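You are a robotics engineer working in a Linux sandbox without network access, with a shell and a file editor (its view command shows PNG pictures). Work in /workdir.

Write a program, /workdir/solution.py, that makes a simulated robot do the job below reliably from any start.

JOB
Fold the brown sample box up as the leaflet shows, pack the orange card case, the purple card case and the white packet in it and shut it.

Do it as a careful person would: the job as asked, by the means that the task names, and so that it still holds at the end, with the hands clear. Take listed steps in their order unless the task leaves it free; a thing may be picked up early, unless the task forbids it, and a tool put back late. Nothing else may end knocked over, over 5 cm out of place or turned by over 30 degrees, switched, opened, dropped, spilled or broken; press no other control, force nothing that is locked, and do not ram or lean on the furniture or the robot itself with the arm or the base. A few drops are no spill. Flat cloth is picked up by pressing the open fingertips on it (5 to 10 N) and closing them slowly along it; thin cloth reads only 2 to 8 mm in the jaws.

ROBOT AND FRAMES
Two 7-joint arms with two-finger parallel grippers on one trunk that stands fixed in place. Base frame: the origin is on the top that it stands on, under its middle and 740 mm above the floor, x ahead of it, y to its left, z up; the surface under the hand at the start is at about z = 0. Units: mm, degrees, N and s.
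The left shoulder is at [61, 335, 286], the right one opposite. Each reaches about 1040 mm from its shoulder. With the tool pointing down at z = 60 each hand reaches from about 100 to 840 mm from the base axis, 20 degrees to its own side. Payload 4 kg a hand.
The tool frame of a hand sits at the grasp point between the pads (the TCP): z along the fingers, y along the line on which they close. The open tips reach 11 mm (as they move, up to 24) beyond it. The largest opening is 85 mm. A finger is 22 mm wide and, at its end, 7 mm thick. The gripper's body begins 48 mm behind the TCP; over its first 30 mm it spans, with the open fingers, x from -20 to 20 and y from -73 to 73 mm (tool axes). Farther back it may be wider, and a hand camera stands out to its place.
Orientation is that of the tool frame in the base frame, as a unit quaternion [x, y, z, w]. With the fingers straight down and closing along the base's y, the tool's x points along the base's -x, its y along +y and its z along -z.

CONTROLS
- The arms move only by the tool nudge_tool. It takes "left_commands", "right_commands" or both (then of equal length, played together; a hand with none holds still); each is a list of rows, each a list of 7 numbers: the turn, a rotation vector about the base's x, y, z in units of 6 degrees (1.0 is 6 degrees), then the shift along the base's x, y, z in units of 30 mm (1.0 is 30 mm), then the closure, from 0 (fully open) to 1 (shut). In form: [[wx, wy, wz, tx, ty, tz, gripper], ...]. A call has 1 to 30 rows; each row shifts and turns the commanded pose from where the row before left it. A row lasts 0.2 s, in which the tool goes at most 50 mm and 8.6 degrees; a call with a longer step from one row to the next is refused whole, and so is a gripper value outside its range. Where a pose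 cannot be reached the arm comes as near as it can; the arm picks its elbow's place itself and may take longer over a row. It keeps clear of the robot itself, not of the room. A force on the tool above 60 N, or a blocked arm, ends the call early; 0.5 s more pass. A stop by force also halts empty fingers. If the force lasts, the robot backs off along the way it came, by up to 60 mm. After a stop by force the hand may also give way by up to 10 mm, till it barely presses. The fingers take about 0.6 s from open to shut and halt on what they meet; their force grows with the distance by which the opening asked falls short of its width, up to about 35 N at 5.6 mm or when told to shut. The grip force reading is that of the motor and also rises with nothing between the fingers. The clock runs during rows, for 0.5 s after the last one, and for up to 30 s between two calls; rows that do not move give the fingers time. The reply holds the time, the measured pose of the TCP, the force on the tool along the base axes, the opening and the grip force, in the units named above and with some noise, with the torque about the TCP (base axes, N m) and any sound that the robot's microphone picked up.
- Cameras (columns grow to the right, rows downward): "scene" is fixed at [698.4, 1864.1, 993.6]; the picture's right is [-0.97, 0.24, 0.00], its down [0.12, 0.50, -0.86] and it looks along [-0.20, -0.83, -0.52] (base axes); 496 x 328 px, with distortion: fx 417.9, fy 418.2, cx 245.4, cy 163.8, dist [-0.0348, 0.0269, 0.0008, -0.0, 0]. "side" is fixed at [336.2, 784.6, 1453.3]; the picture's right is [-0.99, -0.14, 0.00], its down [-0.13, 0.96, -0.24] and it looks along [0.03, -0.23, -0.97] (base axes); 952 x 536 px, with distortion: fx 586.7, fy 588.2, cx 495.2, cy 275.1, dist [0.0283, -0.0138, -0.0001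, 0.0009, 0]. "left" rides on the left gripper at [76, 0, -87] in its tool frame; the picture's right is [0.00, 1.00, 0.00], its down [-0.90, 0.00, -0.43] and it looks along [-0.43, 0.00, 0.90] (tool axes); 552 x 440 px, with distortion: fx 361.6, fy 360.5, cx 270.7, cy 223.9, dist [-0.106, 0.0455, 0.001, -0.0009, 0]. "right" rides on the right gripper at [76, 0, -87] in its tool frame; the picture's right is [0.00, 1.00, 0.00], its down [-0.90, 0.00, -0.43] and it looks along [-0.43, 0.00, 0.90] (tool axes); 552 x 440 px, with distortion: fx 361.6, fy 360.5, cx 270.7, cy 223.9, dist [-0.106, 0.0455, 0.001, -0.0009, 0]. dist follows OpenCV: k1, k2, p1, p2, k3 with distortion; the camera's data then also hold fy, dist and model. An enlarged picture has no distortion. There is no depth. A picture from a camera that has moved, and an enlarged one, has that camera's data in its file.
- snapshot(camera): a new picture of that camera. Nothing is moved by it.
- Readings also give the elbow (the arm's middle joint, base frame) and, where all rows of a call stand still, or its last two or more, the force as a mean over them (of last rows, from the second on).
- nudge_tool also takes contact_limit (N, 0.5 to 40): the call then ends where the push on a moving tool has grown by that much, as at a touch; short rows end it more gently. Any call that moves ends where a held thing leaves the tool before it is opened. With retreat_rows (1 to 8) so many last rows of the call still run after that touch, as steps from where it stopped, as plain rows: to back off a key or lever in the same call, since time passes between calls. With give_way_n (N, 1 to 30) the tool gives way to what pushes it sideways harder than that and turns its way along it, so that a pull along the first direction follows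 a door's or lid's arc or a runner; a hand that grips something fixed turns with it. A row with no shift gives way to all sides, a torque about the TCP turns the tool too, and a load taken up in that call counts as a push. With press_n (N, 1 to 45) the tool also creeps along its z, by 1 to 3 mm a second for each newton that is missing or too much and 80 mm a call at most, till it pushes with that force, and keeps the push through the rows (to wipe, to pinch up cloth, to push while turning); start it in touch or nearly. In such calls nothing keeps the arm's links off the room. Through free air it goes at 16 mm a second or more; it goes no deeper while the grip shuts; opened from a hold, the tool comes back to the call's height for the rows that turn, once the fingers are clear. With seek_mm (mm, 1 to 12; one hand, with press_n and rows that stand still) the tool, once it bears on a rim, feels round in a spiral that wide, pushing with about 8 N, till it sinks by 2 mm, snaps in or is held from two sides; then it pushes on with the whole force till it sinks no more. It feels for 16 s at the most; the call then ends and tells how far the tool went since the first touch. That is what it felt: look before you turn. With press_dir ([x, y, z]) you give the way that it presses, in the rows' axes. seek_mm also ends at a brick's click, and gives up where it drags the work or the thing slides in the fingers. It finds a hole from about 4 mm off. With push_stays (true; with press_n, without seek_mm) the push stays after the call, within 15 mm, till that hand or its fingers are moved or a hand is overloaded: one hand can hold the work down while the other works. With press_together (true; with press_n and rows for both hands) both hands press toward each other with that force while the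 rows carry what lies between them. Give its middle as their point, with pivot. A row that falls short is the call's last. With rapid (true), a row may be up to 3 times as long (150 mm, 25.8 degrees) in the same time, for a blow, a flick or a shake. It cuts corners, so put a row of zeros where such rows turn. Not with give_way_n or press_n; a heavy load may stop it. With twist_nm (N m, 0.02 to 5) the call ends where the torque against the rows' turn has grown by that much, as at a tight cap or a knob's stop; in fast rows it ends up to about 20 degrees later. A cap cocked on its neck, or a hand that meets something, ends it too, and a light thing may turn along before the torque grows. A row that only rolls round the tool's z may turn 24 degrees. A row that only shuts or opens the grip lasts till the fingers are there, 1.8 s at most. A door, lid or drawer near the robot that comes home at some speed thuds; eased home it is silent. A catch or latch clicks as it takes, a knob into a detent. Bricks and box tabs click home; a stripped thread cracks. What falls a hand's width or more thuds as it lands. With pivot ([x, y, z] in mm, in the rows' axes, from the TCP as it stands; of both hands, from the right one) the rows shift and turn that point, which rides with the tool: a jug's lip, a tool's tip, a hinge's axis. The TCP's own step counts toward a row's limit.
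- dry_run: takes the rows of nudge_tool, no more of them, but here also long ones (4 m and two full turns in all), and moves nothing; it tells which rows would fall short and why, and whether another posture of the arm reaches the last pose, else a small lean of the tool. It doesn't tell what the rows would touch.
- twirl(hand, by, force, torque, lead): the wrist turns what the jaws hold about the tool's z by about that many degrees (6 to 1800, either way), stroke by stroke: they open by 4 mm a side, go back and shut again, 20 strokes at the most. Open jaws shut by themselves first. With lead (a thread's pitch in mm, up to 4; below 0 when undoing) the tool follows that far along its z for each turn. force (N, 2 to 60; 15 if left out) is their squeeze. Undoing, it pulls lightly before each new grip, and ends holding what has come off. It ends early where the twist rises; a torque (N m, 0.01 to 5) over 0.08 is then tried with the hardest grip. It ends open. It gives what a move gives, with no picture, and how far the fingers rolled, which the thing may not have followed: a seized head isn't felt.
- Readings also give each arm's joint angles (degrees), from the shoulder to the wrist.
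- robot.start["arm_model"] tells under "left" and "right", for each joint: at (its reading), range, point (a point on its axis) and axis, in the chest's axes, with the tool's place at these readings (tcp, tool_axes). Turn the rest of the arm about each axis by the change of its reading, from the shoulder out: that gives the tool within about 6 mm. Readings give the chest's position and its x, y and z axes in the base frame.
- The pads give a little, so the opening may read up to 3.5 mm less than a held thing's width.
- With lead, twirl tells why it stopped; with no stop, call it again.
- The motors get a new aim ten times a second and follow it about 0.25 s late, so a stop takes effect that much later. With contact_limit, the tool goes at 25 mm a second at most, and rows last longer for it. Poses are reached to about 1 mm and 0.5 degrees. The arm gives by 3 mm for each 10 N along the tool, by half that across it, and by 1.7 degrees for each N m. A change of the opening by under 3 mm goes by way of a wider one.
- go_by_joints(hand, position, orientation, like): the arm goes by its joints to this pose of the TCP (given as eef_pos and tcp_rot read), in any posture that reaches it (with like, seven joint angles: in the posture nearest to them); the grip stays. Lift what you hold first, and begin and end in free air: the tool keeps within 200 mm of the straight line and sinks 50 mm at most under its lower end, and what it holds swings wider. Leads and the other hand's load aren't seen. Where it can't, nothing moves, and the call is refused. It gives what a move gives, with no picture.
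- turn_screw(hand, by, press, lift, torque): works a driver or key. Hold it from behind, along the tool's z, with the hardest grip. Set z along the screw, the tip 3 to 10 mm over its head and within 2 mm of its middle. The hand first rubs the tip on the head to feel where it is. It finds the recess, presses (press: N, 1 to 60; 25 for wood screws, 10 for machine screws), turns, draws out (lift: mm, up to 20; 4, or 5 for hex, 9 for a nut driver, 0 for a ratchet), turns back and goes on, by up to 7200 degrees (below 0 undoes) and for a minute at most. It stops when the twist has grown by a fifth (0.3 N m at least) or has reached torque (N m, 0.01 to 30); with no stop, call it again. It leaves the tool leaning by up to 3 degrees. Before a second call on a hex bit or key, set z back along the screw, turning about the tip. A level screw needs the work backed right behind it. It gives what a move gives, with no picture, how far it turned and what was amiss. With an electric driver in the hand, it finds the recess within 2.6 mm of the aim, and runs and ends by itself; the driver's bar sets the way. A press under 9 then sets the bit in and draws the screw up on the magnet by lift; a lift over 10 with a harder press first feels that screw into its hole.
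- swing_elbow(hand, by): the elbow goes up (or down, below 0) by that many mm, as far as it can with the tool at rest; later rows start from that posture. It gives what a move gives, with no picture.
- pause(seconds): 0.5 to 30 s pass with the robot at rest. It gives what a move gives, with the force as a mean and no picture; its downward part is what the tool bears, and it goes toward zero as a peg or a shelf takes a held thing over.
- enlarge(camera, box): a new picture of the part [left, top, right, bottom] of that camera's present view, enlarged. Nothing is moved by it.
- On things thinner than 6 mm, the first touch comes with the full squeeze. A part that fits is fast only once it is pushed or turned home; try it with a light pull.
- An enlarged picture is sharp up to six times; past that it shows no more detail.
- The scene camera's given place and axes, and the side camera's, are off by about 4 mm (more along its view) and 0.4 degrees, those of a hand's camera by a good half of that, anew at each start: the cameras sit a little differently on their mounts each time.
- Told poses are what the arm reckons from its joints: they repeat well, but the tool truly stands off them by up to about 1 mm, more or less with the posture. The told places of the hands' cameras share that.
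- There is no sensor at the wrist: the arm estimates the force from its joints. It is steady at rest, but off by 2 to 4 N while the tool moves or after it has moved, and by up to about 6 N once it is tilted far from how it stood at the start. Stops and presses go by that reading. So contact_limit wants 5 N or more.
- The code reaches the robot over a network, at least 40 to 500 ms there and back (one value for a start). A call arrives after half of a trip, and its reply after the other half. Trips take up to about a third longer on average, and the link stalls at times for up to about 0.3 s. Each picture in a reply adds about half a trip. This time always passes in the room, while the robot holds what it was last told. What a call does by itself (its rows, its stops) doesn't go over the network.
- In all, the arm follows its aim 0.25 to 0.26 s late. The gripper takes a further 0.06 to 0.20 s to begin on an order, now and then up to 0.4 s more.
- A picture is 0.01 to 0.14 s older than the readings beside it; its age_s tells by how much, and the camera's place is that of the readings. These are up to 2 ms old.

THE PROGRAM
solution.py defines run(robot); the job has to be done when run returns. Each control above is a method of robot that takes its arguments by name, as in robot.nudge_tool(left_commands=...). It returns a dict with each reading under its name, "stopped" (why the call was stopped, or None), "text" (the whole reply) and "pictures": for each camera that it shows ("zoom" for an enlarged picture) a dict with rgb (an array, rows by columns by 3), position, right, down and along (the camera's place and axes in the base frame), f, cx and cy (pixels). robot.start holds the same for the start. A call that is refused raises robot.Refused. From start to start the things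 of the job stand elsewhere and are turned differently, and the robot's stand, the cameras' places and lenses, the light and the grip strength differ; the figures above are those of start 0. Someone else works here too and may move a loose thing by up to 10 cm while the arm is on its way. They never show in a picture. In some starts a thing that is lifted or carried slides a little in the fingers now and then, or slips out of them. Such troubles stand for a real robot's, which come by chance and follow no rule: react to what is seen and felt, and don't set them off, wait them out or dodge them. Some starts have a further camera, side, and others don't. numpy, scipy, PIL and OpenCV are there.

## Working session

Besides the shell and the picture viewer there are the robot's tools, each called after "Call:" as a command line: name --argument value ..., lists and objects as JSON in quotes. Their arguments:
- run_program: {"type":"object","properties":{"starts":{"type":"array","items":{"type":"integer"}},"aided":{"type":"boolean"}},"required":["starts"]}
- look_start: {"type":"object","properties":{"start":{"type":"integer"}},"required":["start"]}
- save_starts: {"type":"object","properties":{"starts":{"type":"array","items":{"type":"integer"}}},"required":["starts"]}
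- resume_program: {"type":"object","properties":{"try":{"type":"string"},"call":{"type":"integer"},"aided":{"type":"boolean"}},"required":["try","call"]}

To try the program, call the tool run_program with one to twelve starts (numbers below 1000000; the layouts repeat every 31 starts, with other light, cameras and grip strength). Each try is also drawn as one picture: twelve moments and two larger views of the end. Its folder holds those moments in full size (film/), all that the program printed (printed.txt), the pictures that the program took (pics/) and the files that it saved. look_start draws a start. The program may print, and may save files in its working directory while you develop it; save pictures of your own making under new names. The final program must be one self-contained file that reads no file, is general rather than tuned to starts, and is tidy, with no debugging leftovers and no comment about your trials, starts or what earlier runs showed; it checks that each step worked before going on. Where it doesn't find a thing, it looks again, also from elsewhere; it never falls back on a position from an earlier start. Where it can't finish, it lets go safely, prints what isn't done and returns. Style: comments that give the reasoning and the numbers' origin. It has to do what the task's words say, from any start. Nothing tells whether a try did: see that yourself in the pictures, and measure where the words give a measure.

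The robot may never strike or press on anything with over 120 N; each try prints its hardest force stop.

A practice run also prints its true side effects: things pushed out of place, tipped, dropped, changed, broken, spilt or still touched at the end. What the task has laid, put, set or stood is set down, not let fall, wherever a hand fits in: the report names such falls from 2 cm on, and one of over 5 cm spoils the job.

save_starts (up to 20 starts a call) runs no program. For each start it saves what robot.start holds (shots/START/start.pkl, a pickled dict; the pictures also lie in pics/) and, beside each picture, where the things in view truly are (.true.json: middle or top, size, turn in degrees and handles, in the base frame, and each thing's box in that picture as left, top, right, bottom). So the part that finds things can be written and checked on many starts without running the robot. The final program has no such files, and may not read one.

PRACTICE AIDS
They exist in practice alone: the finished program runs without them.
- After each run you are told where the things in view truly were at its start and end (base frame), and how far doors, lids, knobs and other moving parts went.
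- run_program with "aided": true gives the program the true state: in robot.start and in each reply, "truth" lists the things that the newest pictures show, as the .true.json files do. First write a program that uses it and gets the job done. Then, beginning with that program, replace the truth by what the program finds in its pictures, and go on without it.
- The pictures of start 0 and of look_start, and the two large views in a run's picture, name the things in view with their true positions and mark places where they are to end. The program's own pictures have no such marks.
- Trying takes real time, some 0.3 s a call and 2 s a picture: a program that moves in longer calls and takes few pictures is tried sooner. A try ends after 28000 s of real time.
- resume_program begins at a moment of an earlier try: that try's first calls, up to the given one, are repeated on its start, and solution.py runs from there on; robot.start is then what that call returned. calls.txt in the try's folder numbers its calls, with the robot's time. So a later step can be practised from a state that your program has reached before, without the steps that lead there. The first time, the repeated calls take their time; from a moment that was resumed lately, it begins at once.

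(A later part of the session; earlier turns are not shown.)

View /workdir/tmp/m.png

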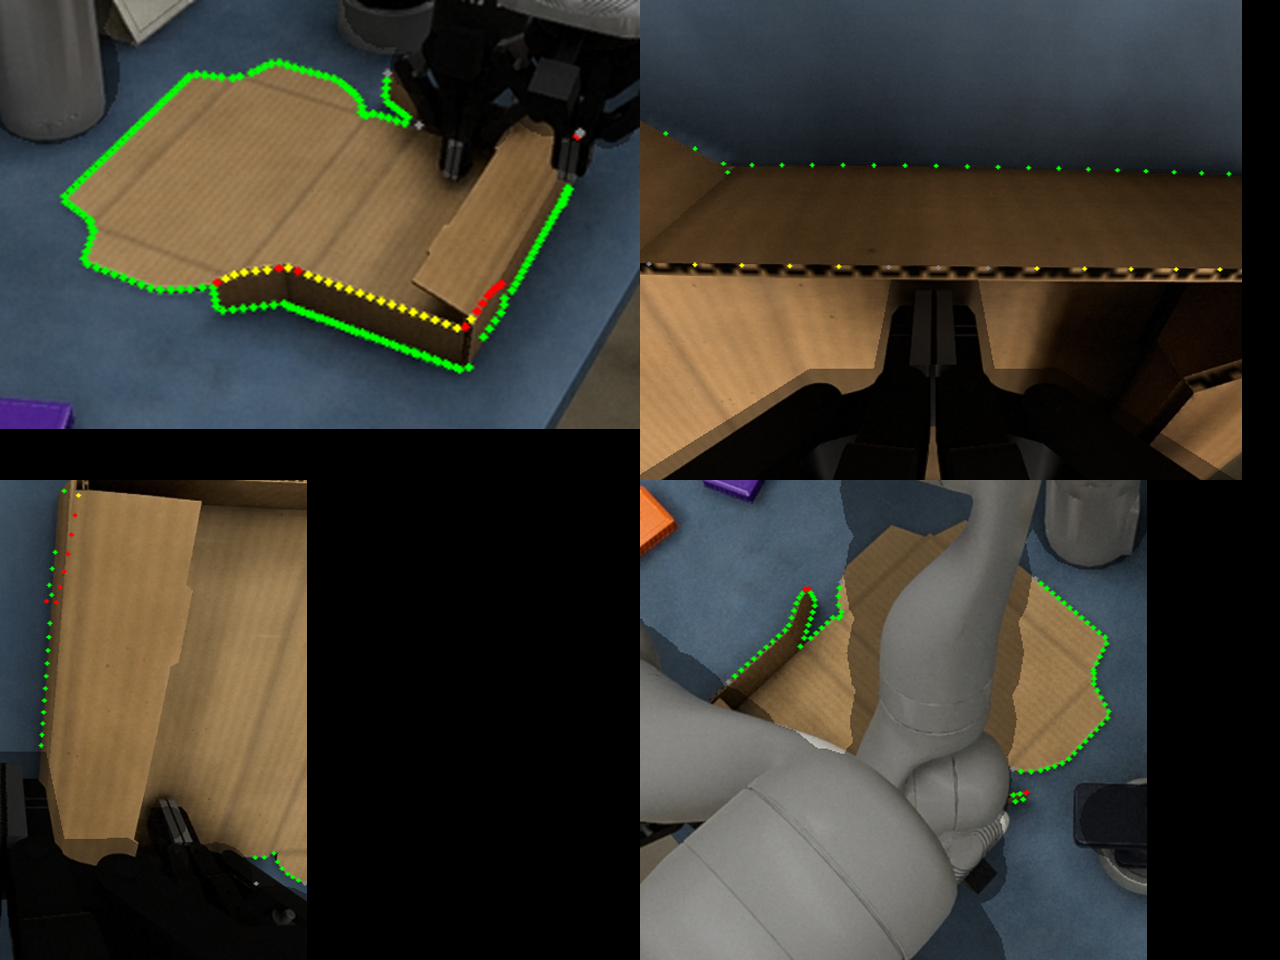

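```bash
cd /workdir; wc -l src/*; cat b.sh; cat l2.sh; cat dev/f1.py
```

```text
   110 src/a_geometry.py
   178 src/b_box.py
   159 src/c_arm.py
   216 src/d_hands.py
   171 src/e_plan.py
   335 src/f_strokes.py
   269 src/f_tmove.py
   457 src/g_work.py
   110 src/h_view.py
    99 src/i_room.py
   218 src/j_fit.py
   134 src/k_eyes.py
  2456 total
#!/bin/bash
# build solution.py from src/, dev/dev.py and one experiment: b.sh exp.py [runprefix call]...
cd /workdir
echo 'def run(robot): pass' > solution.py
python3 - "$@" <<'P'
import sys,glob
st={}
import os
for r,c in zip(sys.argv[2::2],sys.argv[3::2]):
    d=glob.glob(f'runs/{r}*')[0]; n=min(k for k in (int(f[:-4]) for f in os.listdir(d+'/state')) if k>=int(c)); st[(r,int(c))]=open(d+f'/state/{n}.pkl','rb').read()
    if n!=int(c): print('state',n,'for',c)
src=''.join(open(f).read() for f in sorted(glob.glob('src/*.py')))
open('solution.py','w').write(f'RESUME={st!r}\n'+src+open('dev/dev.py').read()+open(sys.argv[1]).read())
P
python3 -m py_compile solution.py
#!/bin/bash
# compact logs: l2.sh [runprefix] [lines]; looks that show nothing of note are left out
n=${1:-$(ls /workdir/runs | tail -1 | cut -d_ -f1)}
for d in /workdir/runs/${n}*; do echo "== $(basename $d)"; grep -v -E "make way|== |^ +[~^]+$" $d/log.txt | sed -E 's/ box \[[^]]*\] y[-0-9.]+//; s/ z\[[^]]*\]//; s/ d\[-?[01]\.[0-9], -?[01]\.[0-9]\] -?0\.[0-9]//; s/ cpu [0-2]$//; s/ card case//; s/ +/ /g; s/worker //; s/ t=[0-9]+//; s/ !(WT|IW)90\/[0-9]+//g; s/ look//' | grep -v -E '^\[[0-9]+\] ?( f\[[^]]*\])?$' | tail -${2:-200} | tr '\n' ';' | cut -c1-${3:-6000}; echo; tail -8 $d/printed.txt; done
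LIMIT=5400
def main(robot):
    try: real_run(robot)
    finally: print('cpu',time.process_time())
```

```bash
cd /workdir; cat src/g_work.py
```

```text
# ---------------------------------------------------------------- doing the folds

TRIES = 4                        # at any one step


def carried_along(item, before, after):
    """An item that lies in the box, once the box has moved."""
    return item.at(*after.point(before.local(item.origin))[:2], item.yaw + after.yaw - before.yaw)


def gripped(name, pose, grip):
    """Where an item is that a hand in this pose holds with this grip."""
    axes = pose.axes @ grip.axes.T
    x, y, z = pose.tcp - axes @ grip.tcp
    return Item(name, x, y, bearing(axes[:, 0]), z)


class Job:
    def __init__(self, robot):
        self.hands = Hands(robot)
        self.eyes = Eyes(self.hands)
        self.room = Room()
        self.box = Box(0, 0, 0)
        self.items = {name: Item(name, 0, 0, 0) for name in SIZES}
        self.itinerary, self.step = None, 0
        self.held = None         # (hand, pose of touch) while a hand pins the box
        self.load = []           # the corners of what a hand carries

    def standing(self, folds=()):
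        """The box with these folds, as the hold makes it stand."""
        box = self.box.folded(dict(folds))
        return box.pinned(box.local(self.held[1].tip)[1]) if self.held else box

    def cloud(self, without=None):
        """The card and the items as balls."""
        return np.vstack([as_balls(self.standing().cloud())] + [item.balls() for item in self.others(without)])

    def survey(self):
        """Finds the room and the things in the first pictures, or else from elsewhere."""
        views = [self.eyes.view(camera, picture) for camera, picture in self.eyes.whole.items()]
        missing = self.see(views, [ROOM, BOX, *SIZES], anywhere=True)
        self.limber()
        self.look_around(missing, [{}], HANDS)
        self.look()

    def look(self, *outcomes, carried=None):
        """Brings the box and the items up to date. `outcomes` are the folds that a stroke may have left.
        `carried` is a hand and the item in it. Returns the views."""
        outcomes = outcomes or [{}]
        busy = [pair[0] for pair in (self.held, carried) if pair]
        self.load = [carried[1].corners(4)] if carried else []
        views = self.eyes.take(self.cloud()[:, :3])
        missing = self.see(views, [BOX, *self.items], outcomes)
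        if missing:
            missing = self.see(self.eyes.take(), missing, outcomes, anywhere=True)
        self.look_around(missing, outcomes, [hand for hand in HANDS if hand not in busy])
        return views

    def see(self, views, names, outcomes=({},), anywhere=False):
        """Finds what is named in the views; returns the names of what is not found."""
        missing = []
        if ROOM in names:
            self.room, sure = find_room([view for view in views if view.camera not in HANDS])
            missing += [ROOM] * (not sure)
        views = [view.without(self.room.screens + self.load) for view in views]
        if BOX in names:
            box = self.eyes.find_box(views, [self.standing(folds) for folds in outcomes], outcomes[0], self.items.values(), anywhere and self.room)
            if box:
                self.shift_box(box.folded({"floor": 0.0}))
            missing += [BOX] * (not box)
        for name in filter(SIZES.get, names):
            item = self.eyes.find_item(views, self.items[name], self.box, anywhere and self.room)
            if item:
                self.items[name] = Item(name, *item.origin[:2], item.yaw, CARD * self.box.bears(item.origin))
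            missing += [name] * (not item)
        return missing

    def shift_box(self, box):
        """What is packed goes with the box."""
        for item in list(self.items.values()):
            if packed(item, self.box):
                self.items[item.name] = carried_along(item, self.box, box)
        self.box = box

    def look_around(self, missing, outcomes, hands):
        """Takes these hands' cameras high over the table till nothing is missing, which also
        clears the view of the fixed cameras. The hands then go back to where they were."""
        were = {}
        for inward, hand in itertools.product((-25, 20, -70, -115), hands):
            if not missing:
                break
            way = self.way_to(hand, Pose(*(part[0] for part in from_polar(hand, (380, SIDES[hand] * inward, 360, 0, 0, 0))), FULL_GAP))
            if way:
                were.setdefault(hand, self.hands.aim[hand])
                self.hands.traverse(hand, way, self.room)
                missing = self.see(self.eyes.take(), missing, outcomes, anywhere=True)
        if missing:
            raise Trouble("not found: " + ", ".join(missing))
        for hand, pose in were.items():
            self.travel(hand, pose)

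    def limber(self):
        """Shuts the jaws and rolls each wrist toward the middle of its range, on the spot."""
        for hand in HANDS:
            now = to_polar(hand, self.hands.aim[hand])
            rolled = np.array([*now[:3], np.clip(now[3], -60, 60), *now[4:]])
            self.hands.follow(hand, [Pose(*pose) for pose in zip(*from_polar(hand, np.linspace(now, rolled, 16)))])

    def way_to(self, hand, goal, then=(), other=None, load=None):
        """A route to the goal, or None. The other arm must also be clear of the poses that follow `then`."""
        other = self.hands.shape(OTHER[hand]) if other is None else other
        if gaps(shape_of(hand, [goal, *then])[0], other).min() < LEAST_APART:
            return None
        return route(hand, self.hands.aim[hand], goal, self.room, self.cloud(), other, load)

    def travel(self, hand, goal, then=(), load=None):
        """Takes a hand to the goal, after the other one has made way if need be."""
        stop = None
        for _ in range(TRIES):
            way = None if stop else self.way_to(hand, goal, then, load=load)
            if way is None and self.make_way(OTHER[hand], hand, goal, then, load):
                way = self.way_to(hand, goal, then, load=load)
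            if way is None:
                # This hand may itself be what keeps the other one from leaving.
                if load is None and self.make_way(hand, OTHER[hand], self.hands.aim[OTHER[hand]], (), None):
                    continue
                break
            stop = self.hands.traverse(hand, way, self.room)
            if not stop or load is not None and "left the tool" in stop:
                return
            self.hands.call("swing_elbow", hand=hand, by=250)
        raise Trouble(f"no clear way for the {hand} hand")

    def make_way(self, hand, mover, goal, then, load):
        """Takes this hand to the nearest place from which the other one can get to its goal. Returns whether it could."""
        if self.held and self.held[0] == hand:
            self.let_go()
        now = to_polar(hand, self.hands.aim[hand])
        places = np.array([(radius, SIDES[hand] * inward, height, roll, 0, 0) for radius in (260, 330, 430, 530) for inward in range(-120, 76, 15)
                           for height in (150, 280, 400) for roll in (-60, 0, 60)], float)
        tcp, axes = from_polar(hand, places)
        balls, slack = arm_shape(hand, tcp, axes)
        wanted = np.vstack([self.hands.shape(mover), *shape_of(mover, [goal, *then])[0]])
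        apart = gaps(balls, wanted)
        free = np.min([slack, self.room.gaps(balls), apart + 15, gaps(balls[:, :GRIPPER], self.cloud())], axis=0) > 25
        cost = polar_rows(now, places) - np.minimum(apart, 200) / 30 - np.minimum(apart, 65) / 4
        nearest = sorted(np.flatnonzero(free), key=lambda i: cost[i])
        for i in nearest[:8] + nearest[8::len(nearest) // 12 + 1]:
            if self.way_to(mover, goal, then, balls[i], load):
                way = self.way_to(hand, Pose(tcp[i], axes[i], self.hands.aim[hand].gap))
                if way and not self.hands.traverse(hand, way, self.room):
                    return True
        return False

    def above(self, touch):
        """Where a hand waits before it pins the box. A lid that stands off the table comes down on an arc."""
        if self.box.local(touch.tip)[1] > HALF_Y and self.box.folds["back wall"] > 6:
            return touch.shifted(self.box.axes @ (0, -12, HOVER + 10))
        return touch.lifted_to(HOVER)

    def holds(self, hand, touch):
        """Whether this hand pins the box about there already."""
        return bool(self.held and self.held[0] == hand and np.linalg.norm(self.held[1].tcp - touch.tcp) < 8
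                    and np.linalg.norm(turn_vector(self.held[1].axes @ touch.axes.T)) < 12)

    def pin(self, hand, touch, push):
        """Presses the box to the table with the shut fingers, and sets the force right by its reading."""
        hands = self.hands
        if self.holds(hand, touch):
            touch = self.held[1]
            stop = hands.go(hand, touch.pushing(push), 5)
        else:
            self.held = hand, touch
            stop = hands.follow(hand, linked([(hands.aim[hand], 0), (self.above(touch), 25), (touch.shifted(6 * Z), 25),
                                              (touch.pushing(push * Z / 2), 6), (touch.pushing(push), 6)])[1:])
        excess = hands.force(hand) + push
        if not stop and np.linalg.norm(excess) > 6:
            stop = hands.go(hand, touch.pushing(push + np.clip(0.8 * excess, -12, 12)), 5)
        if stop:
            self.let_go()

    def let_go(self):
        if self.held:
            hand, touch = self.held
            self.held = None
            self.hands.follow(hand, linked([(self.hands.aim[hand], 0), (touch.shifted(4 * Z), 6), (self.above(touch), 25)])[1:])

    def prepare(self, stroke):
        """Gets both hands ready for a stroke: one pins the box, the other
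        waits at the start of its path. The box is looked at just before it is pinned, since it may
        have been moved meanwhile, and again once it is fast."""
        for _ in range(2 * TRIES):
            self.settle(stroke)
            planned, plan = self.box, stroke.share(self.box, self.room, self.held)
            if plan.worker is None:
                raise Trouble(f"no room to fold the {stroke.name}")
            holder, touch = OTHER[plan.worker], plan.hold.placed(planned)
            keys = [pose.placed(planned) for pose in key_poses(plan.legs[0])]
            hands = shape_of(plan.worker, keys + [touch])[0][:, :GRIPPER]
            blocking = [item for item in self.loose() if gaps(hands, item.balls()).min() < 12 or in_the_way(item, [planned], 6)]
            if blocking:
                if not self.clear_away(blocking[0].name, [planned]):
                    raise Trouble(f"the {blocking[0].name} could not be set aside")
                continue
            if not self.holds(holder, touch):
                self.let_go()
                self.travel(holder, self.above(touch), [touch])
            self.travel(plan.worker, keys[0])
            if not self.held:
                if np.linalg.norm(self.hands.aim[holder].tcp - self.above(touch).tcp) > 5:
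                    self.travel(holder, self.above(touch), [touch])
                self.look()
                if moved(planned, self.box) > 15:
                    continue
                touch = plan.hold.placed(self.box)
            self.pin(holder, touch, self.box.axes @ stroke.push)
            self.look()
            if self.held and moved(planned, self.box) < 25:
                return plan
        raise Trouble(f"the box would not stay put for the {stroke.name}")

    def perform(self, stroke, higher=0.0):
        """Does a stroke; returns why it was cut short, or None."""
        plan = self.prepare(stroke)
        box = Frame(*self.box.origin[:2], self.box.yaw, higher)
        for hand, leg in zip(itertools.cycle((plan.worker, OTHER[plan.worker])), plan.legs):
            if hand != plan.worker:
                self.held = None
            stop = self.hands.follow(hand, [pose.placed(box) for pose in leg])
            if stop:
                self.back_off(hand)
                return stop
        return None

    def back_off(self, hand):
        """After a stop: the hand goes up along its fingers, and the hold, which a stop ends, is given up."""
        pose = self.hands.aim[hand]
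        free = pose.shifted(-15 * pose.axes[:, 2]).opened(pose.gap)
        self.hands.follow(hand, linked([(pose, 0), (free, 5), (free.shifted(25 * Z).lifted_to(HOVER + 25), 15)])[1:])
        if self.held:
            self.hands.resume(self.held[0])
            self.let_go()

    def fold_up(self):
        """The leaflet's steps up to the open box. The side with more room goes first."""
        side, _ = first_move(self.box, self.room, [step(self.box.folds) for step in STEPS[:2]])
        steps = [STEPS[side], STEPS[1 - side], *STEPS[2:]]
        giver = min(HANDS, key=lambda hand: sum(np.linalg.norm(item.origin - SHOULDER[hand]) ** 2 for item in self.items.values()))
        self.itinerary = Itinerary(self.room, steps, giver)
        for self.step in range(self.step, len(steps)):
            # The card is 3 mm thick and the hand's height is known to 1 mm, so further tries vary it.
            # Folds are seen to a few degrees only, so each asks a little less than the one before.
            for tries, higher in enumerate((0.0, -1.0, 1.0, 0.0, 3.0)):
                stroke = steps[self.step](self.box.folds)
                self.perform(stroke, higher)
                if 0 < stroke.clicks <= self.hands.clicks:       # tabs that are home tell more than a picture
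                    self.box = self.box.folded(stroke.leaves)
                    self.look()
                else:
                    self.look(stroke.leaves, {name: stroke.folds[name] for name in stroke.leaves})
                if stroke.done(self.box.folds, self.hands.clicks, 1.5 * tries):
                    break
            else:
                raise Trouble(f"the {stroke.name} would not fold")
        self.step = len(steps)

    def loose(self):
        """The items that are not in the box."""
        return [item for item in self.items.values() if not packed(item, self.box)]

    def approach(self, plan):
        """Takes the open hand over the item; returns False where this carry has no way."""
        if not plan.has_way(self.hands.aim[plan.hand], self.room, self.cloud(plan.item.name)):
            return False
        try:
            self.travel(plan.hand, plan.wide(plan.item).lifted_to(HOVER), [plan.grip.placed(item) for item in (plan.item, plan.target)])
        except Trouble:
            return False
        return True

    def carry(self, carries):
        """One try at the first of these carries that has a way. Returns it, or None if none has."""
        self.let_go()
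        plan = next(filter(self.approach, itertools.islice(carries, 12)), None)
        if plan is None:
            return None
        hands, hand, grip, name, box = self.hands, plan.hand, plan.grip, plan.item.name, self.box
        self.look()
        if moved(plan.item, self.items[name], 50) > 20:
            return plan
        item = self.items[name]
        wide = plan.wide(item)
        stop = hands.follow(hand, linked([(hands.aim[hand], 0), (wide.lifted_to(35), 25), (wide, 9), (wide, 9)])[1:])
        stop = stop or hands.follow(hand, [wide.opened(0)] * 4)
        try:
            if not stop and abs(hands.measured(hand).gap - grip.gap) < 6:
                self.bring(plan, self.items.pop(name), box)
        finally:
            free = hands.aim[hand].opened(min(FULL_GAP, grip.gap + (9 if plan.boxed else 16)))
            hands.follow(hand, [free] * 3)
            hands.go(hand, free.lifted_to(HOVER + 20), 20)
        self.look()
        return plan

    def bring(self, plan, item, box):
        """Takes the gripped item to its target, which goes with the box if it lies in it. Whatever
        happens on the way, the item is lowered till it stands."""
        hands, hand, grip, target = self.hands, plan.hand, plan.grip, plan.target
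        try:
            hands.go(hand, plan.over(item), 10)
            if self.gripping(hand, grip):
                self.travel(hand, plan.over(target), [grip.placed(target)], plan.load())
            if self.gripping(hand, grip):
                # The item may have slid in the fingers; the grip is taken as it is seen to be.
                pose = hands.measured(hand)
                seen = gripped(item.name, pose, grip)
                seen = self.eyes.check_item(self.look(carried=(hand, seen)), seen)
                grip = Pose(seen.local(pose.tcp), seen.axes.T @ pose.axes, grip.gap)
                target = carried_along(target, box, self.box) if plan.boxed else target
                give = grip.placed(target).opened(0)
                hands.follow(hand, linked([(hands.aim[hand], 0), (give.lifted_to(hands.aim[hand].tip[2]), 20),
                                           (give.shifted(8 * Z), 12), (give, 3)])[1:])
        finally:
            below = hands.measured(hand)
            if self.gripping(hand, grip) and below.tcp[2] > grip.tcp[2] + CARD + 5:
                hands.go(hand, hands.aim[hand].shifted((grip.tcp[2] - below.tcp[2]) * Z), 5, contact_limit=8)
            left = gripped(item.name, below, grip)
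            self.items[item.name] = target.at(*left.origin[:2], left.yaw)

    def gripping(self, hand, grip):
        return abs(self.hands.measured(hand).gap - grip.gap) < 8

    def others(self, name):
        return [item for item in self.items.values() if item.name != name]

    def clear_away(self, name, boxes, later=(), suits=None):
        """Sets an item down clear of the box in all these places. Returns whether it could."""
        for _ in range(2 * TRIES):
            plan = self.carry(filter(suits, parking_carries(self.items[name], self.room, boxes, later, self.others(name))))
            if plan is None:
                break
            if np.linalg.norm(self.items[name].origin - plan.target.origin) < 25:
                return True
        return False

    def pack(self):
        """Where no hand reaches both an item and the box, the item is passed on by way of the table."""
        def carries(item):
            return packing_carries(item, self.box, self.others(item.name), self.room)

        packing = Packing(self.box.folds, self.itinerary.agenda[-1].giver)
        for _ in range(4 * TRIES):
            if not self.loose():
                self.items = {}          # they go with the box now
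                return
            self.settle(packing)
            item = min(self.loose(), key=lambda item: list(SIZES).index(item.name))
            if not (self.carry(carries(item)) or self.clear_away(
                    item.name, [self.box], suits=lambda plan: any(onward.score > ENOUGH for onward in carries(plan.target)))):
                break
        raise Trouble(f"the {item.name} could not be packed")

    def shut(self):
        for _ in range(TRIES):
            self.perform(closing_duet(self.box.folds))
            self.box = self.box.folded({"left back ear": 89, "right back ear": 89})
            views = [view.without(self.room.screens) for view in self.look(SHUT, *AJAR)]
            # Flap and wings cannot be seen in the shut box; outside, they would stick out and keep the lid up.
            if overhang(self.box.folded(SHUT), views) < 6:
                self.box = self.box.folded(SHUT)
                return
            if self.box.folds["lid"] > 70:
                self.reopen()
            self.withdraw(WALL + LID + FLAP)         # the lid may lean on a hand
            self.look(*AJAR[::-1])
        raise Trouble("the lid would not stay shut")

    def reopen(self):
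        ways = [reopening_way(camera) for camera in CLOSING_CAMERAS]
        choices = [(rating(*reach[:2]), hand, number) for hand in HANDS for number, reach in Paths(ways).reach(hand, self.box, self.room, 0).items()]
        if choices:
            _, hand, number = max(choices)
            way = [pose.placed(self.box) for pose in ways[number]]
            self.travel(hand, way[0], key_poses(way))
            if self.hands.follow(hand, way):
                self.back_off(hand)

    def settle(self, stroke):
        """Slides the box to a better place, if the stroke lacks room here. Items make way for it,
        if possible for all its later moves too; where one cannot, the box goes elsewhere."""
        fixed = []
        for _ in range(2 * TRIES):
            if not wall_grips(self.box):
                slides = [slide for slide in first_move(self.box, self.room, [stroke], fixed)[1:] if slide]
            elif stroke.share(self.box, self.room, least=ENOUGH, enough=ENOUGH).score > ENOUGH and well_placed(self.box, self.room, -10):
                return
            else:
                self.itinerary.agenda[self.step] = stroke        # as the folds really stand
                slides = self.itinerary.slides(self.box, self.step, fixed)
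            if not slides or moved(self.box, slides[0].target) < 3:
                return
            blocking = [item for item in self.loose() if slides[0].sweeps(item)]
            if blocking and not self.clear_away(blocking[0].name, slides[0].places, sum((slide.places for slide in slides[1:]), [])):
                fixed.append(blocking[0])
            if not blocking:
                self.slide(slides[0])

    def slide(self, slide):
        planned, target, hand, grip = self.box, slide.target, slide.hand, slide.grip
        self.let_go()
        pinching = bool(wall_grips(planned))

        def ready(box):
            """The jaws open round the side, which may lean outward; or the fingertips just over the floor."""
            pose = grip.placed(box)
            return pose.opened(56).shifted(8 * np.sign(grip.tcp[0]) * box.axes[:, 0]) if pinching else pose.shifted(5 * Z)

        self.travel(hand, ready(planned).lifted_to(HOVER), [grip.placed(place) for place in slide.places])
        self.look()
        if moved(planned, self.box) > 20 or any(in_the_way(item, slide.places, 0) for item in self.loose()):
            return
        count = math.ceil(max(np.linalg.norm(target.origin - planned.origin) / 14, abs(wrap(target.yaw - planned.yaw)) / 3))
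        start = self.box
        way = [grip.placed(place) for place in sliding(start, target if pinching else target.at(*target.origin[:2], start.yaw), slide.bow, count)]
        if not pinching:
            way = [b.pushing(12 * (0.42 * unit(b.tcp - a.tcp) - Z)) for a, b in zip(way[:1] + way, way)]
        hands = self.hands
        stop = hands.follow(hand, linked([(hands.aim[hand], 0), (ready(start), 20), (way[0], 2)])[1:] + [way[0]] * 2)
        stop = stop or hands.follow(hand, way + way[-1:])
        turned = hands.aim[hand].axes @ grip.axes.T
        self.shift_box(start.at(*(hands.aim[hand].tcp - turned @ grip.tcp)[:2], bearing(turned[:, 0])))
        hands.go(hand, ready(self.box), 2)
        hands.go(hand, ready(self.box).lifted_to(HOVER), 20)
        self.look()

    def withdraw(self, height=HOVER + 60):
        """Lets go of everything and lifts the hands clear."""
        self.let_go()
        for hand in HANDS:
            way = self.way_to(hand, self.hands.aim[hand].lifted_to(height))
            if way:
                self.hands.traverse(hand, way, self.room)


def run(robot):
    job = Job(robot)
    stages = {"finding the things": job.survey, "folding the box": job.fold_up, "packing it": job.pack, "shutting it": job.shut}
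    try:
        for stage in list(stages):
            stages[stage]()
            del stages[stage]
        print("The box is folded, packed and shut.")
    except (Trouble, robot.Refused) as trouble:
        print(f"Not done: {', '.join(stages)}. Reason: {trouble}")
    finally:
        job.withdraw()
```

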